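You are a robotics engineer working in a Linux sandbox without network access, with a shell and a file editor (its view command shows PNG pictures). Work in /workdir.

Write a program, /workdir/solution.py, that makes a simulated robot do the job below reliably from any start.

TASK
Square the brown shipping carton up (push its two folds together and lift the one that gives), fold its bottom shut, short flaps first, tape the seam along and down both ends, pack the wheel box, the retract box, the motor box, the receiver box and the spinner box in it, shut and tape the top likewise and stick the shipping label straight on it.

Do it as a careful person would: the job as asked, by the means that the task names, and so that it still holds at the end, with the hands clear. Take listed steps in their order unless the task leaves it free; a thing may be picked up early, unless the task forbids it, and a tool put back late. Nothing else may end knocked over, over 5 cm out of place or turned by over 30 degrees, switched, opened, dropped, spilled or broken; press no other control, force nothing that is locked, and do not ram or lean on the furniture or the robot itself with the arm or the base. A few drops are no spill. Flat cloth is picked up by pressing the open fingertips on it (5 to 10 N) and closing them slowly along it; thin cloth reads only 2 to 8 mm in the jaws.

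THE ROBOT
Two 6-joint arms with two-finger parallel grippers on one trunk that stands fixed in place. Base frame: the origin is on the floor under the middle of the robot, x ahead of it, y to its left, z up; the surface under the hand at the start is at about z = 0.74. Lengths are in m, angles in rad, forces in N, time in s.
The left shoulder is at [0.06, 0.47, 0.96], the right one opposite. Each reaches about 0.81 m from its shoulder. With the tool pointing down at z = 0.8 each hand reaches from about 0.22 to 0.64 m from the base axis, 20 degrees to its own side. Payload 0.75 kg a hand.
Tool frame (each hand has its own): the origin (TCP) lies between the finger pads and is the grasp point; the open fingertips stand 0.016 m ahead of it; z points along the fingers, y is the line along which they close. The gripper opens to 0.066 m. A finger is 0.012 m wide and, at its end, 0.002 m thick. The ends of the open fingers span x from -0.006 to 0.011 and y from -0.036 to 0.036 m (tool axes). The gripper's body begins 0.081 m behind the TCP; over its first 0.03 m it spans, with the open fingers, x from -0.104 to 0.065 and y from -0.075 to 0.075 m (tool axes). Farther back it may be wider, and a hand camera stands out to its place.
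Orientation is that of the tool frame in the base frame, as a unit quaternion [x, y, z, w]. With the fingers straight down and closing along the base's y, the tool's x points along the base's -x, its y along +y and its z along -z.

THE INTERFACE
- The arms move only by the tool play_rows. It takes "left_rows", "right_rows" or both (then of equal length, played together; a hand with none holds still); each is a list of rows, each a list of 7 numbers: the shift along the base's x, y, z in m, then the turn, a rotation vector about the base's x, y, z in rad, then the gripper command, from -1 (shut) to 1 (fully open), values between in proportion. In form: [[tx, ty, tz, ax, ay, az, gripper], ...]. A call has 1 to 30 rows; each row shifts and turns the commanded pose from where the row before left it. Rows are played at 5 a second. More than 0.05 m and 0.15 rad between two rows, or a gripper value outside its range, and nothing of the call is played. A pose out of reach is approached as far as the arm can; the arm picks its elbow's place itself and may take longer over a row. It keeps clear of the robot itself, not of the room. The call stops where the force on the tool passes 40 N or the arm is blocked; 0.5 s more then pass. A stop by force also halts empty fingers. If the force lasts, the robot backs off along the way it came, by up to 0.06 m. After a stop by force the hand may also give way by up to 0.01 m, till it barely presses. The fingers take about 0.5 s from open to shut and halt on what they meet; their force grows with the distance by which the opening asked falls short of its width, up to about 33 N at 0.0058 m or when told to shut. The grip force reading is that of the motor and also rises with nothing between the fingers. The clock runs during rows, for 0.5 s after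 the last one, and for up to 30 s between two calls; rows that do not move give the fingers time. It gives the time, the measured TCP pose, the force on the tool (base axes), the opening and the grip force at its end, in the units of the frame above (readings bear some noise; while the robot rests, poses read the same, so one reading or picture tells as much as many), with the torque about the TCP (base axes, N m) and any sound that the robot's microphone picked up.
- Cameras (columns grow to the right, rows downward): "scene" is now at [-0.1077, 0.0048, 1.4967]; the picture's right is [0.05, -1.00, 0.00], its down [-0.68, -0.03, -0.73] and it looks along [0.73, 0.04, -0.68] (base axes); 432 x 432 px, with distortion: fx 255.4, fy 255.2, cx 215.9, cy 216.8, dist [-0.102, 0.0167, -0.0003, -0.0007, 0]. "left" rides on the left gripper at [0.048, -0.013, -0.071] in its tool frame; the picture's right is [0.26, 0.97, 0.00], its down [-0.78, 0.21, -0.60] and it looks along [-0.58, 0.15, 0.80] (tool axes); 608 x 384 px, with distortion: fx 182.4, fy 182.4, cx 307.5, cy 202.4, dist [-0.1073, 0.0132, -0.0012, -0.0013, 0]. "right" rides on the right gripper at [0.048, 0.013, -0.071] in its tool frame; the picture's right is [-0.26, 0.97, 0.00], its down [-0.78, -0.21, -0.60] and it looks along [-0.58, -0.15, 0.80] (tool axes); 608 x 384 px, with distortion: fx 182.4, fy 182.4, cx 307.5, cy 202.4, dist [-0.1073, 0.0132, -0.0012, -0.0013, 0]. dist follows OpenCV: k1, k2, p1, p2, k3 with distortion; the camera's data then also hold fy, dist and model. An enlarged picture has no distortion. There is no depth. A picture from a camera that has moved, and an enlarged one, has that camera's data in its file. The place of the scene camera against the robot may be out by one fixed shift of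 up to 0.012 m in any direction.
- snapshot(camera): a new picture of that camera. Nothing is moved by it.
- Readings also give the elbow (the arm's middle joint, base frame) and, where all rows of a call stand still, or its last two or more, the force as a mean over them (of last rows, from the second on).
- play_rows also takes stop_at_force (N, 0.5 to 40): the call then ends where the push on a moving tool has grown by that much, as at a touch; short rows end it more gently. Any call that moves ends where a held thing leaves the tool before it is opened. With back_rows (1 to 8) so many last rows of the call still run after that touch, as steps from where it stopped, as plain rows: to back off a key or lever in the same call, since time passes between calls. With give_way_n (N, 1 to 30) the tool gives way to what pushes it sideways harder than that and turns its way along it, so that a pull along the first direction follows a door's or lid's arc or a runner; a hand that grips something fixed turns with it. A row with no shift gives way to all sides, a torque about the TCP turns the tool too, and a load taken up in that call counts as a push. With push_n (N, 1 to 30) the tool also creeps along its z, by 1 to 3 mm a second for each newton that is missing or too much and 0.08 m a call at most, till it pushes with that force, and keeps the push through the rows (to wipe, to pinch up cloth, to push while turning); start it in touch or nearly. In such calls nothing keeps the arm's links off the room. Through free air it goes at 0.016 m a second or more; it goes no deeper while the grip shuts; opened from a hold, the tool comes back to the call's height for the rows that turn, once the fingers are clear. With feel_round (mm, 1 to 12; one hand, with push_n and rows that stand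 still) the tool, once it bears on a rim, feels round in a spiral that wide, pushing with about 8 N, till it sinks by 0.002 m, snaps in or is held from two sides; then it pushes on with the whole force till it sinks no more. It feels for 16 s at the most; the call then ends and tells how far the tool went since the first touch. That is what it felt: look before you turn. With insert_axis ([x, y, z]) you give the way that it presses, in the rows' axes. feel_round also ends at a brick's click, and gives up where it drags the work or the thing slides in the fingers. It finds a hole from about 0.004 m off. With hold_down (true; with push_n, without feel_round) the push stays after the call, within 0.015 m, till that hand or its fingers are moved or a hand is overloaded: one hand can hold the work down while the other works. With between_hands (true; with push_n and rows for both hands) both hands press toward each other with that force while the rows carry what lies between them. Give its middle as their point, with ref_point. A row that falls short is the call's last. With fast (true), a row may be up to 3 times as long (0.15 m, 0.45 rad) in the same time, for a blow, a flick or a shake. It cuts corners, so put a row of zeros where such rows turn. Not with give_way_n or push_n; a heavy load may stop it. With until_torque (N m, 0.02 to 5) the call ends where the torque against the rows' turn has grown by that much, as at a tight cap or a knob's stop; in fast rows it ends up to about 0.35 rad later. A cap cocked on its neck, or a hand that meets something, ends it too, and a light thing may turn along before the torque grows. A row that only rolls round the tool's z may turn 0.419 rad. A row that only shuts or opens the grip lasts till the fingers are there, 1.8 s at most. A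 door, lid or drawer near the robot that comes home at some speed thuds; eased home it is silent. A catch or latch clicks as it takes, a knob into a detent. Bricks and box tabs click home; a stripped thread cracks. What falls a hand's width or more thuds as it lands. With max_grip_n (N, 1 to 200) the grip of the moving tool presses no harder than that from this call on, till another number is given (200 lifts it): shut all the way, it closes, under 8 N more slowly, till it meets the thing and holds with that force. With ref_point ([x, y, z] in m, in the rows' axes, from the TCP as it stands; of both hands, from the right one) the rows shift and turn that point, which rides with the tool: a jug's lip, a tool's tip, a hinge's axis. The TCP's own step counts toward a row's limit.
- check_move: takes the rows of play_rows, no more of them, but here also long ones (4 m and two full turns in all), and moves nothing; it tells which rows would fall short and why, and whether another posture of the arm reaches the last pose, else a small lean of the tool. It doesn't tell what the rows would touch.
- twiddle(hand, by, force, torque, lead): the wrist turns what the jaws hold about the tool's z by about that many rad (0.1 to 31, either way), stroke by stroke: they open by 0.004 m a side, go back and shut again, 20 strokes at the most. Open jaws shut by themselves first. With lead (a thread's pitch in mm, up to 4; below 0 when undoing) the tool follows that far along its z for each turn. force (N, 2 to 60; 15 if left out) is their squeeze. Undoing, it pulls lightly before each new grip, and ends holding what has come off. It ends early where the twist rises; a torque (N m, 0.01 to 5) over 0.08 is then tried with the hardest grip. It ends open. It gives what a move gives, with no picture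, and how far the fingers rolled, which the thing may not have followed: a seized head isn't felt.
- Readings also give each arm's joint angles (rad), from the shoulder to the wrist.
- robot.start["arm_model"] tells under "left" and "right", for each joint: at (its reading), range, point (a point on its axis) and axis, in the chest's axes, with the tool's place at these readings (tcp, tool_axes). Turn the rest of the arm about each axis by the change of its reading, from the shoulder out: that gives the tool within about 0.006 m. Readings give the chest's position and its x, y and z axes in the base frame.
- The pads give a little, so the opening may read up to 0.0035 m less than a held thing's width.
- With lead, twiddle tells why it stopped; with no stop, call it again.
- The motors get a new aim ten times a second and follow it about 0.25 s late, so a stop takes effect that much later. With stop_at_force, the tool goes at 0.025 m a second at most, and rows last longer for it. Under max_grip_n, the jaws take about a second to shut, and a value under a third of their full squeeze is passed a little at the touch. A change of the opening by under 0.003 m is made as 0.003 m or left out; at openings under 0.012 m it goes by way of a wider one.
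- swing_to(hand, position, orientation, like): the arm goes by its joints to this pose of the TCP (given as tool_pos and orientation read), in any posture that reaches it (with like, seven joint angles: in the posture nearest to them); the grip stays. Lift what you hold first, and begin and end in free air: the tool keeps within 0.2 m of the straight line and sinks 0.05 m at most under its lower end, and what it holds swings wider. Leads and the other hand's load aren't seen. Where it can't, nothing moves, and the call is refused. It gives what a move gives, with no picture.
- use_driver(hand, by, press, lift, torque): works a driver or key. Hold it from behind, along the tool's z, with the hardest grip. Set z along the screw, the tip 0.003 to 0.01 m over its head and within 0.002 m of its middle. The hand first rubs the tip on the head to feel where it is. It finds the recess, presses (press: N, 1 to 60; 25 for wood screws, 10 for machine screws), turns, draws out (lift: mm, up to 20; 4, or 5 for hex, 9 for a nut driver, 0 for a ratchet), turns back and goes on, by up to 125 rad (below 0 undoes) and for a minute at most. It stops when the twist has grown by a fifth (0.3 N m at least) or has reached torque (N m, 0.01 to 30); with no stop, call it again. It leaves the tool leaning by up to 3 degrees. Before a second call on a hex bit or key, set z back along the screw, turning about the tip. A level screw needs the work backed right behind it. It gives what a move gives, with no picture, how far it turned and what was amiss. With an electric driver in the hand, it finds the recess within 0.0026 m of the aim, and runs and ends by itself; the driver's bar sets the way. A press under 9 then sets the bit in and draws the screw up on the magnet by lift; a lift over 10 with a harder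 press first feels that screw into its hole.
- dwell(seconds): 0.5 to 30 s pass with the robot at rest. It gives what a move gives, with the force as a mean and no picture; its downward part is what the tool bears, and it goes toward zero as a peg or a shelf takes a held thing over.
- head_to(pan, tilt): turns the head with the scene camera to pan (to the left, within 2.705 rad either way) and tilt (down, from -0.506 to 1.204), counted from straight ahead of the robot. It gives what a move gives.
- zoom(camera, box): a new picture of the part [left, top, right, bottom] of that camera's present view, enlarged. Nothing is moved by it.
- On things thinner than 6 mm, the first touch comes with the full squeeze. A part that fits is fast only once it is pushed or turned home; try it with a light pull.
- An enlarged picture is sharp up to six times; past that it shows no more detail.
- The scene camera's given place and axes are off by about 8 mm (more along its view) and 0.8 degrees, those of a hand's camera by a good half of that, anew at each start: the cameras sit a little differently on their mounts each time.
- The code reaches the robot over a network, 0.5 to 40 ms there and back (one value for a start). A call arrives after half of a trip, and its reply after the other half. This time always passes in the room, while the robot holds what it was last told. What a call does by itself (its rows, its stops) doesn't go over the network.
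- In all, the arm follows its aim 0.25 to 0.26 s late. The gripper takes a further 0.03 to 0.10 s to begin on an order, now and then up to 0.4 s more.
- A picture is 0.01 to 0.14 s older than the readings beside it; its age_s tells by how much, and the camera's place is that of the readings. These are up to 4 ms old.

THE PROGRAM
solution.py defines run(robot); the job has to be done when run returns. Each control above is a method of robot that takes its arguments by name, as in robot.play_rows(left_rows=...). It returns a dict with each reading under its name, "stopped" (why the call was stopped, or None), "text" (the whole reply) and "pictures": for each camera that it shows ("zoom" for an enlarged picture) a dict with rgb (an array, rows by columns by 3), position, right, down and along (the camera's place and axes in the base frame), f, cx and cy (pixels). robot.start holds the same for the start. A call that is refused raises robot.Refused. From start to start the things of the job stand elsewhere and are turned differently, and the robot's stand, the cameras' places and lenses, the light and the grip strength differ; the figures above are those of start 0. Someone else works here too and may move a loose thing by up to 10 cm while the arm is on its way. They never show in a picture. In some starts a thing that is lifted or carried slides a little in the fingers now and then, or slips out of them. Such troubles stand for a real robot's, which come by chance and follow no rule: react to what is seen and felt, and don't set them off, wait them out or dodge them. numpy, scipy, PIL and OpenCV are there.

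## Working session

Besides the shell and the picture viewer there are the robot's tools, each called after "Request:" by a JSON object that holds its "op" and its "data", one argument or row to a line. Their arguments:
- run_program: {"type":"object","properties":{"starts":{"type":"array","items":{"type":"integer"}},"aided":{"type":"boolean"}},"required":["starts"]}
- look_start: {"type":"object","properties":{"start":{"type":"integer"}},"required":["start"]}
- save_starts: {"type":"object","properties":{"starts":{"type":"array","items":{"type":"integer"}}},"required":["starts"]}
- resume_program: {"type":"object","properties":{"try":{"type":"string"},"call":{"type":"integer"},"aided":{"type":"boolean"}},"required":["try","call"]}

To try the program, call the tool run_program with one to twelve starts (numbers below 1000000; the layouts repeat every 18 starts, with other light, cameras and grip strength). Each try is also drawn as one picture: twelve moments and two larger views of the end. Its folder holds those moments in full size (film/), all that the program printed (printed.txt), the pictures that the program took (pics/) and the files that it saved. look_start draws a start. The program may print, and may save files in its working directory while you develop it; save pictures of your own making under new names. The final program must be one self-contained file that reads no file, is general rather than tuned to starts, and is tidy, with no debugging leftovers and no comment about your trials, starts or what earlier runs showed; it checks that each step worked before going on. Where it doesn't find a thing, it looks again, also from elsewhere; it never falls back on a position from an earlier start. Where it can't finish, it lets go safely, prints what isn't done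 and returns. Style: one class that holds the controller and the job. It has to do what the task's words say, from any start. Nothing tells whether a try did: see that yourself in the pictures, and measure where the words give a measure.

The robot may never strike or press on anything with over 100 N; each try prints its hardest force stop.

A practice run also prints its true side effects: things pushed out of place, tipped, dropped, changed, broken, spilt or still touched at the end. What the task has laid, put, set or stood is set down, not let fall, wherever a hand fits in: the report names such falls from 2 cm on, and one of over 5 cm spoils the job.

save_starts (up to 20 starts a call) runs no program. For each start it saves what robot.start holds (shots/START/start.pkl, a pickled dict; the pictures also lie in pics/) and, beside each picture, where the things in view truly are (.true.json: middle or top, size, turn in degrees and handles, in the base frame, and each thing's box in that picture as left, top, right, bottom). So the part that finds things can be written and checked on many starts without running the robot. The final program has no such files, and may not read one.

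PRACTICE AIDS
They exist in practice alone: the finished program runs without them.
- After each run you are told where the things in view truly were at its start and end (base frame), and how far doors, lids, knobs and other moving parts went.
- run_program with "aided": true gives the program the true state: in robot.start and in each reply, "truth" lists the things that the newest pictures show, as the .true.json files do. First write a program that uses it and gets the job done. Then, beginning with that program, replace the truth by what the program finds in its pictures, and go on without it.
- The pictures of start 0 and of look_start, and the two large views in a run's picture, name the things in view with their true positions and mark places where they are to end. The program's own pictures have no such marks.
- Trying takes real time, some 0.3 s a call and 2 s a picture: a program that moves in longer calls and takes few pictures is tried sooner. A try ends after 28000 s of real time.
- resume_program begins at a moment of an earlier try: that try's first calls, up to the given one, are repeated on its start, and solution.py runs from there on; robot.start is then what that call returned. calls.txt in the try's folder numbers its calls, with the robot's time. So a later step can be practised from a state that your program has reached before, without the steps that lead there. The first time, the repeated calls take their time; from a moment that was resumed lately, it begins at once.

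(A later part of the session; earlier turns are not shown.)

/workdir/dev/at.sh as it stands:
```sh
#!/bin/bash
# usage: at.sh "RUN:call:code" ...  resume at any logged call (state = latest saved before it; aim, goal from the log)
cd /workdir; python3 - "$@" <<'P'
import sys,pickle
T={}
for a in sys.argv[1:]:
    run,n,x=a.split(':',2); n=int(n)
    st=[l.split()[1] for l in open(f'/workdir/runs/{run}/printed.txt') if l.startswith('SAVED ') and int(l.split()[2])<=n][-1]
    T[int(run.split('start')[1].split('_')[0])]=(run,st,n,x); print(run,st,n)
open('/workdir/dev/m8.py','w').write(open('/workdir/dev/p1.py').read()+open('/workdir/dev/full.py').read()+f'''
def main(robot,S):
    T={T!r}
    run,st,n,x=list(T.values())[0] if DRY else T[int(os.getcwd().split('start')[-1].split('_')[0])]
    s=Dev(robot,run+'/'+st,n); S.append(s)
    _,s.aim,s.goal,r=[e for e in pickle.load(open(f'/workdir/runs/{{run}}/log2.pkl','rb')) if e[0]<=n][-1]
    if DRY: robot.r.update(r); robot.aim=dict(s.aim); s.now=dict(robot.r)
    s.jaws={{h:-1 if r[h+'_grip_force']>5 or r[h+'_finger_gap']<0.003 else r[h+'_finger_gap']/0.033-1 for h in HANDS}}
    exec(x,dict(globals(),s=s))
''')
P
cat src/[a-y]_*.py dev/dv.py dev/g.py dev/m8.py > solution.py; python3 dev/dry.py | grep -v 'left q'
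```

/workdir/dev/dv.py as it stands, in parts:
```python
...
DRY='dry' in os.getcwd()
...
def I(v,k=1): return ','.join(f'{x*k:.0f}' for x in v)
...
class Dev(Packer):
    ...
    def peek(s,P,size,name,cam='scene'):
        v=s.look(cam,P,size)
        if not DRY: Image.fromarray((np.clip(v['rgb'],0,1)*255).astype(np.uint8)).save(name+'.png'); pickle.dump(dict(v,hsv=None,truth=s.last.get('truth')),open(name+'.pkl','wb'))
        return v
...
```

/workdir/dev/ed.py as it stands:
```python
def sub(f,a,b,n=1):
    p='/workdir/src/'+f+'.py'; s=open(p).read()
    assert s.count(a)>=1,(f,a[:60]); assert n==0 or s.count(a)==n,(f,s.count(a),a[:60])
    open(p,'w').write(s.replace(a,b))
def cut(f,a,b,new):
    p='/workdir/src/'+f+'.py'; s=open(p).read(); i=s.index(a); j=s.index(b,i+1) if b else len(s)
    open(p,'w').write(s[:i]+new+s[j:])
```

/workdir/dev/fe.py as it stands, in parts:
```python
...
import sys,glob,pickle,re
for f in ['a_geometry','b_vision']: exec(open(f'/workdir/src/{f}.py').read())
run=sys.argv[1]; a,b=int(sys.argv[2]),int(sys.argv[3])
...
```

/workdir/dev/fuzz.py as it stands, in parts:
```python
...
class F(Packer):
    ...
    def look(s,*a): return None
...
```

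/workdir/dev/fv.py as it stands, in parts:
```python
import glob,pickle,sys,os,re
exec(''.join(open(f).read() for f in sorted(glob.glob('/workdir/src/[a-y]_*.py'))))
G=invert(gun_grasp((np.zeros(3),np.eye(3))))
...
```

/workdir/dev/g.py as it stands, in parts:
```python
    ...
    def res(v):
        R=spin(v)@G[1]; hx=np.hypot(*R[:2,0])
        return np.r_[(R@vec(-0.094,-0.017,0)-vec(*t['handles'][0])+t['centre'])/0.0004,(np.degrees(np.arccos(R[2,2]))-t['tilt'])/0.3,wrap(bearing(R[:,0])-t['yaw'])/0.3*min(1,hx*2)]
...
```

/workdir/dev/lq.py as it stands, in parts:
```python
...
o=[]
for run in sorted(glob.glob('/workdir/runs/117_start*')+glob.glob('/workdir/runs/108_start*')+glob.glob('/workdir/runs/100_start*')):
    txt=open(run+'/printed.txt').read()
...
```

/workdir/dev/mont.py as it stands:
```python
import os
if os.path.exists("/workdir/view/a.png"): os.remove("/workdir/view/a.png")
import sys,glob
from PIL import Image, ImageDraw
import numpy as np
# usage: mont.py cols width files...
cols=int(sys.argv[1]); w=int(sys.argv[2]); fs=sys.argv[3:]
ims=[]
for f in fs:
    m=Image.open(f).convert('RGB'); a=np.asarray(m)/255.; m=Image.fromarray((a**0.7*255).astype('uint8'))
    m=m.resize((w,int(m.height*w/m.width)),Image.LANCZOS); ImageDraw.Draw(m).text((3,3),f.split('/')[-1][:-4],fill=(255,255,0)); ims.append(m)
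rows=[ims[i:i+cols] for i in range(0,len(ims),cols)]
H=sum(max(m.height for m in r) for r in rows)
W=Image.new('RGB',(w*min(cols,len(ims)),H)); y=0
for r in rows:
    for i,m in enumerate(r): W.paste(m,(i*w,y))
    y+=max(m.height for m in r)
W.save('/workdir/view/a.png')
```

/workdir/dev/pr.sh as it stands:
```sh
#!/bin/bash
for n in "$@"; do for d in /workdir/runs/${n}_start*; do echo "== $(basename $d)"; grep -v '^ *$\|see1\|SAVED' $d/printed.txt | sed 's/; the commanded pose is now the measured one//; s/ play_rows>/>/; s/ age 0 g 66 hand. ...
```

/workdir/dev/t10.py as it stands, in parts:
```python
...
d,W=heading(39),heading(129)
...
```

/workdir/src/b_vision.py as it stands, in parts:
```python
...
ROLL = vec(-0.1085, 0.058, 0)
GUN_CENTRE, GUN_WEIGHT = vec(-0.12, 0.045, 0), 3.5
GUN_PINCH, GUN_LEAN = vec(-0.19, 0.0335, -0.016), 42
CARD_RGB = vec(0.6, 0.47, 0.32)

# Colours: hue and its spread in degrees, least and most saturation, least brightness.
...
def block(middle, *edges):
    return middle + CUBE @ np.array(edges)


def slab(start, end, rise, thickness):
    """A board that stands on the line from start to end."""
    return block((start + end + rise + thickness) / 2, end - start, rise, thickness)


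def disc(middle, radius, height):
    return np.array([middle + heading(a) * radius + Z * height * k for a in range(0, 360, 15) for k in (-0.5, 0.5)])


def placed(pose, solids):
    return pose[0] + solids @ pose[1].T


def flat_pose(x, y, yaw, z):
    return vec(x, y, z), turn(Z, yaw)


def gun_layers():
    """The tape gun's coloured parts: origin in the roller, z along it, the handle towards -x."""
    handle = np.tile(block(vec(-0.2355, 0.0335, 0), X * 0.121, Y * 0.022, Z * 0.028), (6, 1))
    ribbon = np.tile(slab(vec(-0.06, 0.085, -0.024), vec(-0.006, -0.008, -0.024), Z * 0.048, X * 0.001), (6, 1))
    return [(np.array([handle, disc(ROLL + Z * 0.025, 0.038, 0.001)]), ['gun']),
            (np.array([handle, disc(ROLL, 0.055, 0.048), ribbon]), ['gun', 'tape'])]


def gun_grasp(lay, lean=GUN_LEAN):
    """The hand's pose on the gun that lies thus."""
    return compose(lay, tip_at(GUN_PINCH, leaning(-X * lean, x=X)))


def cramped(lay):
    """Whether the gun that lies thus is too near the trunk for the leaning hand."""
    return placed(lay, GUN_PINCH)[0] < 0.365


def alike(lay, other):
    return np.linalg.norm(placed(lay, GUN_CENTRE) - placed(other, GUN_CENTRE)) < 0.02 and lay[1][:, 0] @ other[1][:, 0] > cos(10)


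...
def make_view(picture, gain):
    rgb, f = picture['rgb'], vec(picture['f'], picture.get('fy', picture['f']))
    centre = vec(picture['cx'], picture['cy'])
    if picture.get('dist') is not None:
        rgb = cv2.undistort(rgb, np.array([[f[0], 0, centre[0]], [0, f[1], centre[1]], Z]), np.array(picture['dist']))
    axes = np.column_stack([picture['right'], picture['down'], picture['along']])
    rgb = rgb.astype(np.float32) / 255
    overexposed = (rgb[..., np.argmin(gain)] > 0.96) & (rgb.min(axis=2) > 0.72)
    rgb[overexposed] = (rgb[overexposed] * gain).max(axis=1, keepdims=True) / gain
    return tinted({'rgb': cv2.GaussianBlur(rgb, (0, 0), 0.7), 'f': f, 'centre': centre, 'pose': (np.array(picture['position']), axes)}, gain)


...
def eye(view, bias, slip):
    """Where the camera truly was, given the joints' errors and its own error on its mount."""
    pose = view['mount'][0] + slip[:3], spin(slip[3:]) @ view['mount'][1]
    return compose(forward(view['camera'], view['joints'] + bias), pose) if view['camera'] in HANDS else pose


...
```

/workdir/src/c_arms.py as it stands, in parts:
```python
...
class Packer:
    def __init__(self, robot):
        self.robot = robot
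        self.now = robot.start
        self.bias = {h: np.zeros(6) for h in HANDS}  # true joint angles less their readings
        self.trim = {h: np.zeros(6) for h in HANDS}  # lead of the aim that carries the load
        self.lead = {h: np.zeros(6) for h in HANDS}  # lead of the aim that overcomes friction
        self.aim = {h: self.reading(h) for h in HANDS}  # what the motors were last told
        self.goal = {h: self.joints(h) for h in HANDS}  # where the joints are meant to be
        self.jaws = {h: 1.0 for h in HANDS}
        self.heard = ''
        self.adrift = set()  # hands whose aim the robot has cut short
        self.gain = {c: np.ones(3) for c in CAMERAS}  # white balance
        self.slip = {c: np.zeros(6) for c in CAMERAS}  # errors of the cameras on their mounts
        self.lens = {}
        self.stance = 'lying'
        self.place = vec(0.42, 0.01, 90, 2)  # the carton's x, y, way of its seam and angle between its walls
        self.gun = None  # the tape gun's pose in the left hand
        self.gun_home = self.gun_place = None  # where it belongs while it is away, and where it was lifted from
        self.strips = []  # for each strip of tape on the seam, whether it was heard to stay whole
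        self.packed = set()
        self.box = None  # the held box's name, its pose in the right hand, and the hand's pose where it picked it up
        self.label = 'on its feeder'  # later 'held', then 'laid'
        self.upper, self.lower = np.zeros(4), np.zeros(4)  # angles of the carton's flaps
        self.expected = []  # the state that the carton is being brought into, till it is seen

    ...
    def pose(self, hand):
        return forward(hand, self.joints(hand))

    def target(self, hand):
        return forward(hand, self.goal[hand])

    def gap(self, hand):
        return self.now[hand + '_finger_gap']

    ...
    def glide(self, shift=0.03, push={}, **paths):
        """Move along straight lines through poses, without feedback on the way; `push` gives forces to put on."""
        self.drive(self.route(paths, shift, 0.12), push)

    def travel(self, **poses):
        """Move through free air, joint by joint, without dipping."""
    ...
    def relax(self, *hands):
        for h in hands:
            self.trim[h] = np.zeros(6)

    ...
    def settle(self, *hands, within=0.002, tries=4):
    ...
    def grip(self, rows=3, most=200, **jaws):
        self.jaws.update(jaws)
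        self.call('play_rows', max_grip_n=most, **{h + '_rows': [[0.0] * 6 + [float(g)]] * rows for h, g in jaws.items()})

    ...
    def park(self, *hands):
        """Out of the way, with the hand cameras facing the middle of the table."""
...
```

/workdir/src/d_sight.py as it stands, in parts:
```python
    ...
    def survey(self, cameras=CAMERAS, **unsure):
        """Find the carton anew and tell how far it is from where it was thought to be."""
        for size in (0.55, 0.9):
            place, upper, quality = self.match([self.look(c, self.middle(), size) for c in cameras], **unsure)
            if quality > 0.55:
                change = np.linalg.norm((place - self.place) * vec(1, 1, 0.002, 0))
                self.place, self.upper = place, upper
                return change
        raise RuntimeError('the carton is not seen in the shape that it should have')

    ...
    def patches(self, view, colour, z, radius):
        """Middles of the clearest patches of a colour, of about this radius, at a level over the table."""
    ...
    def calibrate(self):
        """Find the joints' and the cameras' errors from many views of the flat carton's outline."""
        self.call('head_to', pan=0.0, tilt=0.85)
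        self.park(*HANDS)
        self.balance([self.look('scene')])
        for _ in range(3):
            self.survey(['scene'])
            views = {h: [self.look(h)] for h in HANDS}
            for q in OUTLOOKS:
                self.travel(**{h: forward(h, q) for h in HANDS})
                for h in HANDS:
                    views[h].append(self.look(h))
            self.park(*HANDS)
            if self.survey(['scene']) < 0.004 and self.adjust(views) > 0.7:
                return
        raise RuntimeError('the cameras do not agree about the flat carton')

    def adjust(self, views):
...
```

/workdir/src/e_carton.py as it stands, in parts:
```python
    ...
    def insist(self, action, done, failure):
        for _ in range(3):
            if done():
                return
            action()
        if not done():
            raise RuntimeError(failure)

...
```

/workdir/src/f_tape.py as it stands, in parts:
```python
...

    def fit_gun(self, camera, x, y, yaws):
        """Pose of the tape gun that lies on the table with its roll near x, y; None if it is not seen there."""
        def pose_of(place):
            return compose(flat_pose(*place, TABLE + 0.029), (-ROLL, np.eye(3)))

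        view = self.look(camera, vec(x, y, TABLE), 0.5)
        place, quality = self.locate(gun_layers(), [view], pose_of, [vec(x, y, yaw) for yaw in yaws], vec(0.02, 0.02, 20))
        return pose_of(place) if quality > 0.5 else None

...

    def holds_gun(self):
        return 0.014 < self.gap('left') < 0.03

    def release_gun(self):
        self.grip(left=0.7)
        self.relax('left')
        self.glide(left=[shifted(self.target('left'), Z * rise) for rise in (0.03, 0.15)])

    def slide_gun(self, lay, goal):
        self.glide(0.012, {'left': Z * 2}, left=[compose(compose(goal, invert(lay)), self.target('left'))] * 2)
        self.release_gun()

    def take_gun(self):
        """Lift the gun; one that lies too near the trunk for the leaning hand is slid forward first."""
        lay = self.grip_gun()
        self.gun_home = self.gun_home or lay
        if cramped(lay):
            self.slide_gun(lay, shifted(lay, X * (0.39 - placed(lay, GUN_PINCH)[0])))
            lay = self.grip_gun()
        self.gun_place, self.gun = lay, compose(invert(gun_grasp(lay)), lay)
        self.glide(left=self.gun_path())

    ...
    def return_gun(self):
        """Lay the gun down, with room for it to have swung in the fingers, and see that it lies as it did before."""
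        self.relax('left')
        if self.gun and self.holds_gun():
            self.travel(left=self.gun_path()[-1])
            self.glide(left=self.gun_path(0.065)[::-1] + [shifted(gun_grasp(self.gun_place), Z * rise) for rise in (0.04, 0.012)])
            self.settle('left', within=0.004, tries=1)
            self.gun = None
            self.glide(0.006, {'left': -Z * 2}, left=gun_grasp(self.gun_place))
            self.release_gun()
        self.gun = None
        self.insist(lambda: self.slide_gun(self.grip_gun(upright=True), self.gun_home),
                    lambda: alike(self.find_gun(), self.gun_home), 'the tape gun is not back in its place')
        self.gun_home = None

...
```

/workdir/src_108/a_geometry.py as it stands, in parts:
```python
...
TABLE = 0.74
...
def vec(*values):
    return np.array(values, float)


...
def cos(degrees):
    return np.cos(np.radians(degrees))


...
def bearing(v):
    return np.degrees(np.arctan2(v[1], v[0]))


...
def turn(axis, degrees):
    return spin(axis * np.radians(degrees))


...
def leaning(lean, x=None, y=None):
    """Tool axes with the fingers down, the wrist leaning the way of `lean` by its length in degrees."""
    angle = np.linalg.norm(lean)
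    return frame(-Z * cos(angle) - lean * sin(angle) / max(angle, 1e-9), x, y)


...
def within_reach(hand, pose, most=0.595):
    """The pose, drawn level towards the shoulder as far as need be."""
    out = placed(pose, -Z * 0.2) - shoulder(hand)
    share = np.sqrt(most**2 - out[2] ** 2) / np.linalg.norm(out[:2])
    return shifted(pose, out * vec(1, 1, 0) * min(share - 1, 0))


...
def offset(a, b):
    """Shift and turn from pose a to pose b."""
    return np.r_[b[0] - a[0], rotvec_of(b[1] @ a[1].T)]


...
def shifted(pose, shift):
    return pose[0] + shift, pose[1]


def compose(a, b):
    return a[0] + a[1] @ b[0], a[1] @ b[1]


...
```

View /workdir/view/a.png

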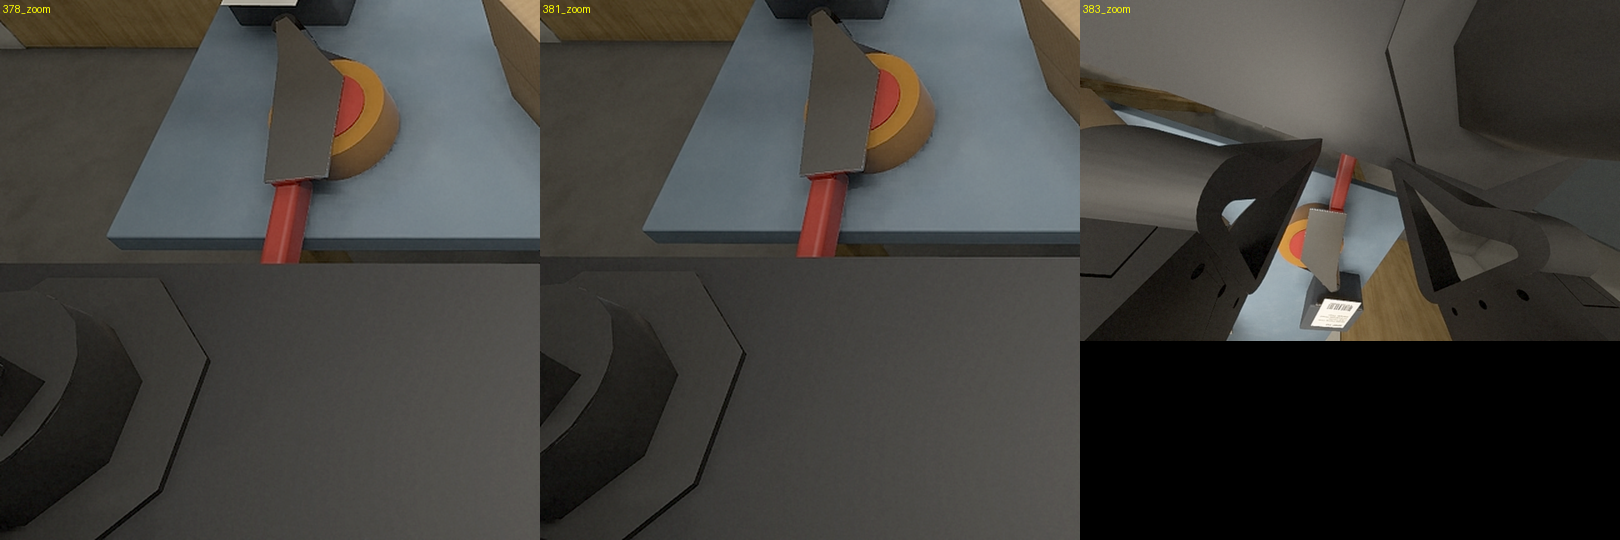

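```bash
cd /workdir && cp -r src src_125 && python3 - <<'E'
exec(open('dev/ed.py').read())
sub('c_arms',"        self.lens = {}\n","        self.lens = {}\n        self.good_fit = 0.25  # the share of the carton's outline that has to match; more once the cameras are calibrated\n")
sub('d_sight',"            if quality > 0.55:\n","            if quality > self.good_fit:\n")
sub('d_sight',"self.adjust(views) > 0.7:\n                return\n","self.adjust(views) > 0.7:\n                self.good_fit = 0.55\n                return\n")
sub('b_vision',"GUN_PINCH, GUN_LEAN = vec(-0.19, 0.0335, -0.016), 42\n","GUN_PINCH, GUN_LEAN = vec(-0.19, 0.0335, -0.016), 42\nGUN_TAIL, GUN_NOSE = vec(-0.255, 0.0335, 0), vec(0.01, 0.0335, -0.029)\n")
cut('b_vision',"def gun_layers():","def gun_grasp(",'''def gun_layers(plate_up=False):
    """The tape gun's coloured parts: origin in the roller, z along it, the handle towards -x, a steel plate at -z."""
    handle = np.tile(block(vec(-0.2355, 0.0335, 0), X * 0.121, Y * 0.022, Z * 0.028), (6, 1))
    ribbon = np.tile(slab(vec(-0.06, 0.085, -0.024), vec(-0.006, -0.008, -0.024), Z * 0.048, X * 0.001), (6, 1))
    core, roll = disc(ROLL + Z * (-0.025 if plate_up else 0.025), 0.038, 0.001), disc(ROLL, 0.055, 0.048)
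    if plate_up:
        core, roll = np.maximum([core, roll], vec(-1, 0.066, -1))
    return [(np.array([handle, core]), ['gun']), (np.array([handle, roll] + [ribbon] * (not plate_up)), ['gun', 'tape'])]


def overturned(lay):
    return lay[1][2, 2] < 0


def tail_grasp(lay, angle=0, lean=0):
    """The hand's pose on the tail of the gun that lay thus, on either face, and is tipped up over its nose."""
    side = -1 if overturned(lay) else 1
    level = placed(lay, Y * GUN_TAIL[1]), lay[1] * vec(1, side, side)
    return compose(level, (GUN_NOSE * vec(1, 0, 1) + turn(Y, angle) @ (GUN_TAIL - GUN_NOSE), leaning(-X * lean, x=X * side)))


''')
sub('b_vision',"    return np.linalg.norm(placed(lay, GUN_CENTRE) - placed(other, GUN_CENTRE)) < 0.02 and lay[1][:, 0] @ other[1][:, 0] > cos(10)",
"    return np.linalg.norm(placed(lay, GUN_CENTRE) - placed(other, GUN_CENTRE)) < 0.02 and np.linalg.norm(offset(lay, other)[3:]) < 0.175")
cut('f_tape',"    def fit_gun(","    def holds_gun(",'''    def fit_gun(self, camera, x, y, yaws, faces=(False, True)):
        """Pose of the tape gun that lies on the table with its roll near x, y; None if it is not seen there."""
        def fitted(plate_up):
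            def pose_of(place):
                R = turn(Z, place[2]) @ turn(X, 180 * plate_up)
                return vec(*place[:2], TABLE + 0.029) - R @ ROLL, R

            place, quality = self.locate(gun_layers(plate_up), [view], pose_of, [vec(x, y, yaw) for yaw in yaws],
                                         vec(0.02, 0.02, 20), dark=-1 if camera == 'scene' else 0)
            return quality, pose_of(place)

        view = self.look(camera, vec(x, y, TABLE), 0.5)
        quality, lay = max(map(fitted, faces), key=lambda found: found[0])
        return lay if quality > 0.5 else None

    def find_gun(self):
        self.park('left')
        for camera in ('scene', 'left'):
            spots = self.patches(self.look(camera), 'gun', TABLE + 0.05, 0.035)[:4]
            for x, y in sorted(spots, key=lambda spot: -spot[1]):
                if lay := self.fit_gun(camera, x, y, range(0, 360, 45)):
                    return lay
        raise RuntimeError('the tape gun is not found')

    def grip_gun(self, upright=False):
        """Grip the gun where it lies, and give its pose; an overturned one is righted first."""
        def hand(rise):
            grasp = tail_grasp(lay) if overturned(lay) else gun_grasp(lay, 12 if upright or cramped(lay) else GUN_LEAN)
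            return shifted(grasp, Z * rise)

        for _ in range(4):
            lay = self.find_gun()
            self.jaws['left'] = 0.7
            self.travel(left=hand(0.1))
            last, lay = lay, self.fit_gun('left', *placed(lay, ROLL)[:2], [bearing(lay[1] @ X)], [overturned(lay)])
            if not lay or not alike(lay, last):
                continue
            for shift, rise in ((0.03, 0.045), (0.015, 0)):
                self.glide(shift, left=hand(rise))
                self.settle('left')
            self.grip(5, left=-1)
            self.relax('left')
            if self.holds_gun():
                if not overturned(lay):
                    return lay
                self.right_gun(lay)
            self.release_gun()
        raise RuntimeError('the tape gun cannot be gripped')

    def right_gun(self, lay):
        """Let the gun swivel in the fingers till it hangs from its tail, turn it round and lay it on its other face."""
        goal = shifted(self.gun_home, X * (0.51 - self.gun_home[0][0]))
        lifts = [shifted(tail_grasp(lay, angle), Z * rise) for angle, rise in ((25, 0), (50, 0.01), (65, 0.12))]
        self.glide(0.02, left=[within_reach('left', pose, 0.58) for pose in lifts])
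        self.grip(5, most=8, left=-1)
        self.grip(left=-1)
        self.travel(left=shifted(tail_grasp(goal, 75), Z * 0.11))
        self.glide(0.015, left=[shifted(tail_grasp(goal, 75, GUN_LEAN), Z * 0.06)]
                   + [tail_grasp(goal, *tilts) for tilts in ((70, GUN_LEAN), (55, GUN_LEAN), (40, 30), (20, 20), (0, 12))])

''')
E
cat > dev/gq.py <<'E'
"""offline test of the gun fits (both faces) on saved scene pictures"""
import glob,json,pickle,sys,os,re,time
from PIL import Image
exec(''.join(open(f).read() for f in sorted(glob.glob('/workdir/src/[a-y]_*.py'))))
def load(f,d):
    pic=json.load(open(f[:-3]+'json')); pic['rgb']=np.array(Image.open(f).convert('RGB'))
    v=make_view(pic,d['gain']['scene']); v.update(camera='scene',joints=None,mount=v['pose']); v['pose']=eye(v,None,d['slip']['scene']); return v
class S(Packer):
    def __init__(s): pass
    def locate(s,*a,**k):
        r=Packer.locate(s,*a,**k); s.res.append(f'{r[0][0]*1e3:.0f},{r[0][1]*1e3:.0f},{r[0][2]:.0f} q{r[1]:.2f}'); return r
s=S()
for run in sys.argv[1:]:
    run,*ns=run.split(':'); run='/workdir/runs/'+run; d=pickle.load(open(run+'/01calibrate.state','rb'))
    fs=sorted(glob.glob(run+'/pics/*.png')); num=lambda f:int(os.path.basename(f)[:3]); done=0
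    for a,b in zip(fs,fs[1:]):
        if 'scene' in a and 'zoom' in b and num(b)==num(a)+1 and num(a)>100 and (not ns or str(num(a)) in ns):
            pb=json.load(open(b[:-3]+'json'))
            if pb['position'][2]<1.4 or pb['cx']<330: continue
            va,vb=load(a,d),load(b,d); spots=s.patches(va,'gun',TABLE+0.05,0.035)[:4]; s.look=lambda *x:vb
            for x,y in sorted(spots,key=lambda p:-p[1]):
                if y<0.1: continue
                s.res=[]; t=time.time(); lay=s.fit_gun('scene',x,y,range(0,360,45)); print(os.path.basename(run),num(a),f'{x:.3f},{y:.3f}',s.res,lay and overturned(lay),f'{time.time()-t:.1f}s',flush=True)
            done+=1
            if done>=2 and not ns: break
E
python3 dev/gq.py 125_start89:377:380 125_start89 125_start84 125_start85 125_start90 125_start91 125_start93 125_start95 117_start72 117_start73 117_start75
```

```text
125_start89 377 0.240,0.375 ['235,347,172 q0.11', '238,346,194 q0.26'] None 0.4s
125_start89 377 0.365,0.355 ['356,372,-17 q0.14', '356,368,7 q0.56'] True 0.4s
125_start89 380 0.235,0.370 ['237,347,171 q0.10', '235,346,193 q0.24'] None 0.4s
125_start89 380 0.365,0.355 ['356,372,-17 q0.16', '356,368,7 q0.54'] True 0.5s
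125_start89 225 0.500,0.345 ['494,339,361 q0.74', '494,341,18 q0.32'] False 0.4s
125_start89 225 0.385,0.310 ['494,339,361 q0.74', '494,341,18 q0.32'] False 0.5s
125_start89 299 0.235,0.370 ['237,348,171 q0.10', '236,346,193 q0.24'] None 0.4s
125_start89 299 0.365,0.355 ['356,372,-17 q0.14', '357,368,367 q0.52'] True 0.5s
125_start84 225 0.400,0.340 ['396,334,0 q0.68', '396,336,20 q0.23'] False 0.4s
125_start84 225 0.290,0.305 ['396,334,0 q0.68', '396,336,20 q0.23'] False 0.5s
125_start84 240 0.470,0.340 ['463,335,-0 q0.75', '463,337,17 q0.33'] False 0.4s
125_start84 240 0.355,0.305 ['463,335,-0 q0.75', '463,337,17 q0.33'] False 0.5s
125_start85 225 0.520,0.335 ['515,329,1 q0.75', '515,331,18 q0.33'] False 0.4s
125_start85 225 0.410,0.300 ['515,329,1 q0.75', '515,331,18 q0.33'] False 0.5s
125_start85 299 0.520,0.340 ['515,331,3 q0.75', '515,334,20 q0.32'] False 0.3s
125_start85 299 0.410,0.300 ['515,331,3 q0.75', '515,334,19 q0.31'] False 0.4s
125_start90 226 0.495,0.345 ['490,338,0 q0.76', '490,339,17 q0.33'] False 0.3s
125_start90 226 0.385,0.305 ['490,338,0 q0.76', '490,339,17 q0.32'] False 0.4s
125_start90 300 0.495,0.345 ['490,342,2 q0.76', '490,344,19 q0.33'] False 0.4s
125_start90 300 0.380,0.305 ['490,342,2 q0.76', '490,344,19 q0.32'] False 0.5s
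125_start91 226 0.510,0.320 ['507,317,3 q0.76', '506,318,19 q0.31'] False 0.3s
125_start91 226 0.400,0.280 ['507,317,3 q0.76', '507,319,22 q0.25'] False 0.3s
125_start91 298 0.510,0.325 ['505,320,365 q0.77', '502,326,23 q0.27'] False 0.3s
125_start91 298 0.400,0.280 ['505,320,365 q0.77', '502,326,23 q0.27'] False 0.3s
125_start93 221 0.580,0.325 ['572,319,2 q0.75', '571,321,19 q0.30'] False 0.4s
125_start93 221 0.460,0.285 ['572,319,2 q0.75', '571,321,19 q0.30'] False 0.5s
125_start93 296 0.580,0.330 ['574,322,5 q0.74', '574,324,21 q0.30'] False 0.4s
125_start93 296 0.465,0.285 ['574,322,5 q0.74', '575,324,23 q0.26'] False 0.5s
125_start95 212 0.490,0.345 ['486,340,1 q0.76', '486,341,18 q0.32'] False 0.3s
125_start95 212 0.375,0.305 ['486,339,1 q0.75', '486,341,18 q0.32'] False 0.3s
125_start95 236 0.490,0.340 ['483,337,3 q0.74', '483,339,19 q0.32'] False 0.4s
125_start95 236 0.375,0.300 ['483,337,3 q0.74', '483,339,19 q0.32'] False 0.5s
117_start72 217 0.495,0.345 ['489,338,0 q0.77', '488,340,17 q0.32'] False 0.3s
117_start72 217 0.380,0.305 ['489,338,0 q0.77', '488,340,17 q0.32'] False 0.4s
117_start72 288 0.495,0.350 ['491,343,2 q0.74', '491,344,19 q0.32'] False 0.4s
117_start72 288 0.385,0.310 ['491,343,2 q0.74', '491,344,19 q0.32'] False 0.5s
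117_start73 217 0.510,0.320 ['504,316,3 q0.72', '504,318,20 q0.31'] False 0.4s
117_start73 217 0.400,0.280 ['504,316,3 q0.72', '504,318,20 q0.31'] False 0.5s
117_start73 289 0.510,0.325 ['504,319,4 q0.74', '504,321,20 q0.32'] False 0.4s
117_start73 289 0.400,0.285 ['504,319,4 q0.74', '503,323,21 q0.34'] False 0.4s
117_start75 219 0.580,0.330 ['572,322,2 q0.74', '572,324,19 q0.31'] False 0.4s
117_start75 219 0.460,0.290 ['572,322,2 q0.74', '572,324,19 q0.31'] False 0.5s
117_start75 292 0.580,0.330 ['572,326,5 q0.75', '572,328,22 q0.32'] False 0.3s
117_start75 292 0.465,0.290 ['572,326,5 q0.75', '572,328,24 q0.24'] False 0.3s
```

```bash
cd /workdir && sed -n '21,48p;71,90p' dev/dv.py | cut -c1-200; python3 - <<'E'
exec(open('dev/ed.py').read())
sub('f_tape',"        return lay if quality > 0.5 else None\n","        return lay if quality > 0.45 else None\n")
E
cat >> dev/p1.py <<'E'
def watchgun(s):
    def w(name):
        f=getattr(s,name)
        def g(*a,**k):
            if name=='glide' and isinstance(k.get('left'),list):
                for p in k['left']:
                    f(*a,**dict(k,left=p)); note(name)
                return
            r=f(*a,**k); note(name); return r
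        setattr(s,name,g)
    def note(name):
        if DRY: print(name,I(s.target('left')[0],1e3),s.goal['left'].round(2)); return
        s.look('scene'); t=s.T.get('red tape gun')
        print(f"[{s.n}] {name} hand {I(s.pose('left')[0],1e3)} g {s.gap('left')*1e3:.0f}", t and f"gun {I(t['centre'],1e3)} tilt {t['tilt']:.0f} yaw {t['yaw']:.0f} age {s.n-t['n']}")
    for n in ('glide','travel','grip'): w(n)
E
cat > /tmp/c.txt <<'E'
s.gun=None; s.gun_home=compose(flat_pose(0.494,0.339,1,0.769),(-ROLL,np.eye(3))); watchgun(s)
if DRY: L=(vec(0.356,0.368,0.769)-turn(Z,7)@turn(X,180)@ROLL,turn(Z,7)@turn(X,180)); s.travel(left=shifted(tail_grasp(L),Z*0.1)); s.glide(left=tail_grasp(L)); s.right_gun(L); s.release_gun()
else: s.return_gun(); s.peek(vec(0.45,0.3,0.77),0.5,'end')
E
bash dev/at.sh "125_start89:263:$(cat /tmp/c.txt)"
```

```text
    def __init__(s,robot,state=None,n=0):
        s.n=n; s.log=[]; s.v={}; s.last=robot.start; s.T={}; s.verbose=False; s.tracing=''
        Packer.__init__(s,robot)
        if state:
            if '_start' not in state: state=state.replace('/','_start%s/'%('5' if DRY else os.getcwd().split('start')[-1].split('_')[0]))
            d=pickle.load(open('/workdir/runs/'+state+'.state','rb')); now=s.now; s.__dict__.update(d); s.now=s.now if DRY else now
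    def call(s,name,**k):
        r=Packer.call(s,name,**k); s.heard+='rip snap' if DRY else ''; s.n+=1; s.last=r
        if r.get('truth'): s.T.update({t['name'].replace('brown shipping carton ',''):dict(t,n=s.n) for t in r['truth']})
        if name=='play_rows': s.log.append((s.n,dict(s.aim),dict(s.goal),{k:v for k,v in r.items() if k not in('pictures','text','truth')}))
        ex=[l for l in r['text'].split('\n') if not l.startswith(('stops so far','clock','left_','right_','chest','head pan','left joints allow','right joints allow','picture','zoom','camera')) and 't
        if ex and name not in('zoom','snapshot'): print(f'  <{s.n} {name}>',' / '.join(ex).replace('out of reach, approached as far as the arm can','OOR')[:200])
        if s.tracing and name=='play_rows':
            s.show('',[h for h in HANDS if h+'_rows' in k])
            if s.tracing!='-': s.flaps(only=s.tracing,snap=True)
        return r
    def save(s,name):
        d={k:v for k,v in s.__dict__.items() if k not in('robot','log','last','tracing','verbose') and not callable(v)}; d['now']={k:v for k,v in s.now.items() if k!='pictures'}
        pickle.dump(d,open(name+'.state','wb')); print('SAVED',name,s.n,'t',round(s.now['clock']))
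    def show(s,tag='',hands=HANDS):
        o=f'[{s.n}] {tag}'
        for h in hands:
            m=s.miss(h); o+=f' | {h[0]} p {I(s.pose(h)[0],1e3)} e {I(m[:3],1e3)} r {I(np.degrees(m[3:]))}'+(f' T {I(s.trim[h],1e3)}' if abs(s.trim[h]).max()>0.03 else '')+f' g {s.gap(h)*1e3:.0f}'
        print(o)
    def peek(s,P,size,name,cam='scene'):
        v=s.look(cam,P,size)
        if not DRY: Image.fromarray((np.clip(v['rgb'],0,1)*255).astype(np.uint8)).save(name+'.png'); pickle.dump(dict(v,hsv=None,truth=s.last.get('truth')),open(name+'.pkl','wb'))
        return v
    def thing(s,name,tag=''):
        t=s.T.get(name); print('   ',tag,name,{k:v for k,v in t.items() if k in('centre','top','yaw','tilt')} if t else None); return t
def run(robot):
    S=[]
    try: main(robot,S)
    except Exception: print(('DRY ' if DRY else '')+traceback.format_exc()[-(900 if DRY else 500):])
    if S and not DRY: pickle.dump(S[0].log,open('log2.pkl','wb'))
    print(' '*3000)
125_start89 10hold 263
dry ok 17
```

Request:
{"op": "resume_program", "data": {
  "try": "125_start89",
  "call": 263,
  "aided": true
}}

```text
start 89: the program ran to its end; ended at 347 s after 18 calls; force stops 0; side effects: none; picture: runs/126_start89/film.png
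truly, at the start (base frame, m): wheel box middle [0.505, -0.445, 0.755], turned -90.0 degrees; brown shipping carton inside top [0.415, 0.075, 0.828], turned -86.0 degrees; retract box middle [0.636, -0.419, 0.756], turned -150.0 degrees; motor box middle [0.294, -0.353, 0.76], turned -139.0 degrees; receiver box middle [0.66, -0.156, 0.752], turned -22.0 degrees; spinner box middle [0.678, -0.291, 0.761], turned 34.0 degrees; shipping label middle [0.52, 0.465, 0.815], turned -90.0 degrees; brown shipping carton left bottom flap middle [0.368, 0.107, 0.749], turned to 0.0 degrees (shut 90.0, open 0.0); brown shipping carton front bottom flap middle [0.366, 0.072, 0.742], turned to 0.0 degrees (shut 90.0, open 0.0); brown shipping carton left wall middle [0.457, 0.113, 0.749], turned to 2.0 degrees (shut 90.0, open 0.0); brown shipping carton back bottom flap middle [0.377, -0.097, 0.752], turned to 0.0 degrees (shut 90.0, open 0.0); brown shipping carton right bottom flap middle [0.383, -0.132, 0.745], turned to -0.0 degrees (shut 90.0, open 0.0); brown shipping carton left top flap middle [0.547, 0.119, 0.749], turned to 0.0 degrees (shut 90.0, open 0.0); brown shipping carton back wall middle [0.471, -0.091, 0.752], turned to 178.0 degrees (shut 90.0, open 0.0); brown shipping carton front top flap middle [0.553, 0.084, 0.742], turned to 0.0 degrees (shut 90.0, open 0.0); red tape gun middle [0.454, 0.33, 0.769], turned 0.0 degrees
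truly, at the end (base frame, m): brown shipping carton middle [0.314, 0.132, 0.876], turned -139.0 degrees; wheel box middle [0.505, -0.445, 0.755], turned -90.0 degrees; brown shipping carton inside top [0.372, 0.067, 0.921], turned -139.0 degrees; retract box middle [0.636, -0.419, 0.756], turned -150.0 degrees; motor box middle [0.294, -0.353, 0.76], turned -139.0 degrees; receiver box middle [0.66, -0.156, 0.752], turned -22.0 degrees; spinner box middle [0.678, -0.291, 0.761], turned 34.0 degrees; shipping label middle [0.52, 0.465, 0.815], turned -90.0 degrees; red tape gun middle [0.317, 0.375, 0.767], turned 6.0 degrees; brown shipping carton front top flap middle [0.315, 0.131, 0.783], turned to 1.7 degrees (shut 90.0, open 0.0); brown shipping carton front bottom flap middle [0.343, 0.1, 0.927], turned to 89.9 degrees (shut 90.0, open 0.0); brown shipping carton left top flap middle [0.466, 0.15, 0.787], turned to -1.1 degrees (shut 90.0, open 0.0); label feeder middle [0.546, 0.465, 0.777], turned -90.0 degrees; brown shipping carton left wall middle [0.466, 0.149, 0.876], turned to 92.1 degrees (shut 90.0, open 0.0); brown shipping carton left bottom flap middle [0.434, 0.12, 0.923], turned to 90.6 degrees (shut 90.0, open 0.0); brown shipping carton right bottom flap middle [0.314, 0.019, 0.922], turned to 92.2 degrees (shut 90.0, open 0.0)
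truly, parts that move: brown shipping carton left bottom flap turns from 90 (shut) to 0 (open) degrees: 0 at the start, -1.4 to 170.7 on the way, 90.6 at the end; brown shipping carton front bottom flap turns from 90 (shut) to 0 (open) degrees: 0 at the start, -3.4 to 90.4 on the way, 89.9 at the end; brown shipping carton left wall turns from 90 (shut) to 0 (open) degrees: 2 at the start, 2 to 98.2 on the way, 92.1 at the end; brown shipping carton back bottom flap turns from 90 (shut) to 0 (open) degrees: 0 at the start, -11.7 to 90.4 on the way, 90.2 at the end; brown shipping carton right bottom flap turns from 90 (shut) to 0 (open) degrees: -0 at the start, -0.3 to 172 on the way, 92.2 at the end; brown shipping carton left top flap turns from 90 (shut) to 0 (open) degrees: 0 at the start, -2 to 0 on the way, -1.1 at the end; brown shipping carton back wall turns from 90 (shut) to 0 (open) degrees: 178 at the start, 81.8 to 178 on the way, 87.9 at the end; brown shipping carton front top flap turns from 90 (shut) to 0 (open) degrees: 0 at the start, -0.6 to 4.2 on the way, 1.7 at the end
```

```bash
cd /workdir && bash dev/pr.sh 126
```

```text
== 126_start89
[196] travel hand 330,380,1056 g 66 gun 317,375,767 tilt 174 yaw 6 age 0
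[201] travel hand 329,379,1056 g 66 gun 317,375,767 tilt 174 yaw 6 age 0
[206] travel hand 209,374,867 g 56 gun 317,375,767 tilt 174 yaw 6 age 0
[209] glide hand 202,383,810 g 56 gun 317,375,767 tilt 174 yaw 6 age 0
  <212> left hand OOR: row 2 (row 2: the arm would meet the robot's body; short by 0.011 m and 0.0 rad)
^^^
  File "solution.py", line 1290, in grip_gun
    self.glide(shift, left=hand(rise))
    ~~~~~~~~~~^^^^^^^^^^^^^^^^^^^^^^^^
  File "solution.py", line 2035, in g
    r=f(*a,**k); note(name); return r
  File "solution.py", line 565, in glide
    self.drive(self.route(paths, shift, 0.12), push)
    ~~~~~~~~~~^^^^^^^^^^^^^^^^^^^^^^^^^^^^^^^^^^^^^^
  File "solution.py", line 548, in drive
    raise RuntimeError(f'a move was cut short ({reason})')
RuntimeError: a move was cut short (out of reach)
```

```bash
cd /workdir && grep -n 'def insist' -A12 src/e_carton.py; python3 - <<'E'
exec(open('dev/ed.py').read())
cut('b_vision',"def tail_grasp(","def gun_grasp(",'''def face_up(lay):
    """The gun's pose, or the one with the handle in the same place and the plate down."""
    return compose(lay, (Y * 2 * GUN_TAIL[1], turn(X, 180))) if overturned(lay) else lay


def tail_grasp(lay, angle, lean=0, side=1):
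    """The hand's pose on the tail of the gun that lay thus and is tipped up over its nose."""
    return compose(lay, (GUN_NOSE + turn(Y, angle) @ (GUN_TAIL - GUN_NOSE), leaning(-X * lean, x=X * side)))


''')
cut('f_tape',"    def grip_gun(","    def holds_gun(",'''    def grip_gun(self, upright=False):
        """Grip the gun where it lies, and give its pose."""
        def grasp():
            return gun_grasp(face_up(lay), 12 if upright or cramped(lay) else GUN_LEAN)

        for _ in range(4):
            lay = self.find_gun()
            self.jaws['left'] = 0.7
            self.travel(left=shifted(grasp(), Z * 0.1))
            last, lay = lay, self.fit_gun('left', *placed(lay, ROLL)[:2], [bearing(lay[1] @ X)], [overturned(lay)])
            if lay and alike(lay, last) and self.pinch_gun(grasp()):
                return lay
        raise RuntimeError('the tape gun cannot be gripped')

    def pinch_gun(self, grasp):
        for shift, rise in ((0.03, 0.045), (0.015, 0)):
            self.glide(shift, left=shifted(grasp, Z * rise))
            self.settle('left')
        self.grip(5, left=-1)
        self.relax('left')
        if self.holds_gun():
            return True
        self.release_gun()
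        return False

''')
sub('f_tape',"    def take_gun(self):",'''    def right_gun(self, lay):
        """Let the overturned gun swivel in the fingers till it hangs from its tail, turn it round and lay it down again."""
        grasp = tail_grasp(lay, 0, side=-1)
        self.travel(left=shifted(grasp, Z * 0.1))
        if self.pinch_gun(grasp):
            self.glide(0.02, left=[shifted(tail_grasp(lay, angle, side=-1), Z * rise) for angle, rise in ((25, 0), (50, 0.01), (75, 0.06))])
            self.grip(5, most=8, left=-1)
            self.grip(left=-1)
            self.travel(left=shifted(tail_grasp(lay, 75), Z * 0.06))
            self.glide(0.015, left=[shifted(tail_grasp(lay, 75, GUN_LEAN), Z * 0.05)]
                       + [tail_grasp(lay, *tilts) for tilts in ((70, GUN_LEAN), (55, GUN_LEAN), (40, 30), (20, 15), (0, 5))])
            self.release_gun()

    def restore_gun(self):
        """Slide the gun to its place; if it lies on the wrong face, to where there is room to turn it over."""
        lay = self.grip_gun(upright=True)
        goal = shifted(self.gun_home, X * (0.55 - self.gun_home[0][0]) * overturned(lay))
        self.slide_gun(face_up(lay), goal)
        if overturned(lay):
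            self.right_gun(goal)

    def take_gun(self):''')
sub('f_tape',"""        self.insist(lambda: self.slide_gun(self.grip_gun(upright=True), self.gun_home),
                    lambda: alike(self.find_gun(), self.gun_home), 'the tape gun is not back in its place')""",
"""        self.insist(self.restore_gun, lambda: alike(self.find_gun(), self.gun_home), 'the tape gun is not back in its place')""")
E
cat > /tmp/c.txt <<'E'
s.gun=None; s.gun_home=compose(flat_pose(0.494,0.339,1,0.769),(-ROLL,np.eye(3))); watchgun(s)
if DRY: s.right_gun(shifted(s.gun_home,X*(0.55-s.gun_home[0][0])))
else: s.return_gun(); s.peek(vec(0.45,0.3,0.77),0.5,'end')
E
bash dev/at.sh "125_start89:263:$(cat /tmp/c.txt)"
```

```text
11:    def insist(self, action, done, failure):
12-        for _ in range(3):
13-            if done():
14-                return
15-            action()
16-        if not done():
17-            raise RuntimeError(failure)
18-
19-    def hover(self, poses):
20-        """Bring the hands to the poses that the function gives, anew if the carton has been moved meanwhile."""
21-        for _ in range(4):
22-            self.travel(**poses())
23-            if self.survey(['scene']) < 0.012:
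125_start89 10hold 263
dry ok 19
```

Request:
{"op": "resume_program", "data": {
  "try": "125_start89",
  "call": 263,
  "aided": true
}}

```text
start 89: the program ran to its end; ended at 366 s after 37 calls; force stops 0; side effects: none; picture: runs/127_start89/film.png
truly, at the start (base frame, m): wheel box middle [0.505, -0.445, 0.755], turned -90.0 degrees; brown shipping carton inside top [0.415, 0.075, 0.828], turned -86.0 degrees; retract box middle [0.636, -0.419, 0.756], turned -150.0 degrees; motor box middle [0.294, -0.353, 0.76], turned -139.0 degrees; receiver box middle [0.66, -0.156, 0.752], turned -22.0 degrees; spinner box middle [0.678, -0.291, 0.761], turned 34.0 degrees; shipping label middle [0.52, 0.465, 0.815], turned -90.0 degrees; brown shipping carton left bottom flap middle [0.368, 0.107, 0.749], turned to 0.0 degrees (shut 90.0, open 0.0); brown shipping carton front bottom flap middle [0.366, 0.072, 0.742], turned to 0.0 degrees (shut 90.0, open 0.0); brown shipping carton left wall middle [0.457, 0.113, 0.749], turned to 2.0 degrees (shut 90.0, open 0.0); brown shipping carton back bottom flap middle [0.377, -0.097, 0.752], turned to 0.0 degrees (shut 90.0, open 0.0); brown shipping carton right bottom flap middle [0.383, -0.132, 0.745], turned to -0.0 degrees (shut 90.0, open 0.0); brown shipping carton left top flap middle [0.547, 0.119, 0.749], turned to 0.0 degrees (shut 90.0, open 0.0); brown shipping carton back wall middle [0.471, -0.091, 0.752], turned to 178.0 degrees (shut 90.0, open 0.0); brown shipping carton front top flap middle [0.553, 0.084, 0.742], turned to 0.0 degrees (shut 90.0, open 0.0); red tape gun middle [0.454, 0.33, 0.769], turned 0.0 degrees
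truly, at the end (base frame, m): brown shipping carton middle [0.314, 0.132, 0.876], turned -139.0 degrees; wheel box middle [0.505, -0.445, 0.755], turned -90.0 degrees; brown shipping carton inside top [0.372, 0.067, 0.921], turned -139.0 degrees; retract box middle [0.636, -0.419, 0.756], turned -150.0 degrees; motor box middle [0.294, -0.353, 0.76], turned -139.0 degrees; receiver box middle [0.66, -0.156, 0.752], turned -22.0 degrees; spinner box middle [0.678, -0.291, 0.761], turned 34.0 degrees; shipping label middle [0.52, 0.465, 0.815], turned -90.0 degrees; red tape gun middle [0.317, 0.375, 0.767], turned 6.0 degrees; brown shipping carton front top flap middle [0.315, 0.131, 0.783], turned to 1.7 degrees (shut 90.0, open 0.0); brown shipping carton front bottom flap middle [0.343, 0.1, 0.927], turned to 89.9 degrees (shut 90.0, open 0.0); label feeder middle [0.546, 0.465, 0.777], turned -90.0 degrees; brown shipping carton left wall middle [0.466, 0.149, 0.876], turned to 92.1 degrees (shut 90.0, open 0.0); brown shipping carton left top flap middle [0.466, 0.15, 0.787], turned to -1.1 degrees (shut 90.0, open 0.0); brown shipping carton left bottom flap middle [0.434, 0.12, 0.923], turned to 90.6 degrees (shut 90.0, open 0.0); brown shipping carton right bottom flap middle [0.314, 0.019, 0.922], turned to 92.2 degrees (shut 90.0, open 0.0)
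truly, parts that move: brown shipping carton left bottom flap turns from 90 (shut) to 0 (open) degrees: 0 at the start, 0 to 90.6 on the way, 90.6 at the end; brown shipping carton front bottom flap turns from 90 (shut) to 0 (open) degrees: 0 at the start, 0 to 89.9 on the way, 89.9 at the end; brown shipping carton left wall turns from 90 (shut) to 0 (open) degrees: 2 at the start, 2 to 92.1 on the way, 92.1 at the end; brown shipping carton back bottom flap turns from 90 (shut) to 0 (open) degrees: 0 at the start, 0 to 90.2 on the way, 90.2 at the end; brown shipping carton right bottom flap turns from 90 (shut) to 0 (open) degrees: -0 at the start, -0 to 92.2 on the way, 92.2 at the end; brown shipping carton left top flap turns from 90 (shut) to 0 (open) degrees: 0 at the start, -1.1 to 0 on the way, -1.1 at the end; brown shipping carton back wall turns from 90 (shut) to 0 (open) degrees: 178 at the start, 178 to 178 on the way, 178 at the end; brown shipping carton front top flap turns from 90 (shut) to 0 (open) degrees: 0 at the start, 0 to 1.7 on the way, 1.7 at the end
```

```bash
cd /workdir && bash dev/pr.sh 127
```

```text
== 127_start89
[196] travel hand 330,380,1056 g 66 gun 317,375,767 tilt 174 yaw 6 age 0
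[201] travel hand 330,380,1057 g 66 gun 317,375,767 tilt 174 yaw 6 age 0
[206] travel hand 268,382,864 g 56 gun 317,375,767 tilt 174 yaw 6 age 0
[209] travel hand 330,379,1051 g 66 gun 317,375,767 tilt 174 yaw 6 age 0
[214] travel hand 267,383,862 g 56 gun 317,375,767 tilt 174 yaw 6 age 0
[217] travel hand 329,379,1050 g 66 gun 317,375,767 tilt 174 yaw 6 age 0
[222] travel hand 268,383,863 g 56 gun 317,375,767 tilt 174 yaw 6 age 0
[225] travel hand 330,379,1051 g 66 gun 317,375,767 tilt 174 yaw 6 age 0
[230] travel hand 268,384,863 g 56 gun 317,375,767 tilt 174 yaw 6 age 0
ke(self.find_gun(), self.gun_home), 'the tape gun is not back in its place')
    ~~~~~~~~~~~^^^^^^^^^^^^^^^^^^^^^^^^^^^^^^^^^^^^^^^^^^^^^^^^^^^^^^^^^^^^^^^^^^^^^^^^^^^^^^^^^^^^^^^^^^^^^^^^^^^^^^^^^^
  File "solution.py", line 831, in insist
    action()
    ~~~~~~^^
  File "solution.py", line 1331, in restore_gun
    lay = self.grip_gun(upright=True)
  File "solution.py", line 1291, in grip_gun
    raise RuntimeError('the tape gun cannot be gripped')
RuntimeError: the tape gun cannot be gripped
```

```bash
cd /workdir && ls runs/127_start89/*.jpg | head -12 | tr '\n' ' '; python3 dev/mont.py 2 800 $(ls runs/127_start89/fit*.jpg | sed -n '7,12p')
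```

```text
runs/127_start89/fit001.jpg runs/127_start89/fit002.jpg runs/127_start89/fit003.jpg runs/127_start89/fit004.jpg runs/127_start89/fit005.jpg runs/127_start89/fit006.jpg runs/127_start89/fit007.jpg runs/127_start89/fit008.jpg runs/127_start89/fit009.jpg runs/127_start89/fit010.jpg runs/127_start89/fit011.jpg runs/127_start89/fit012.jpg 
```

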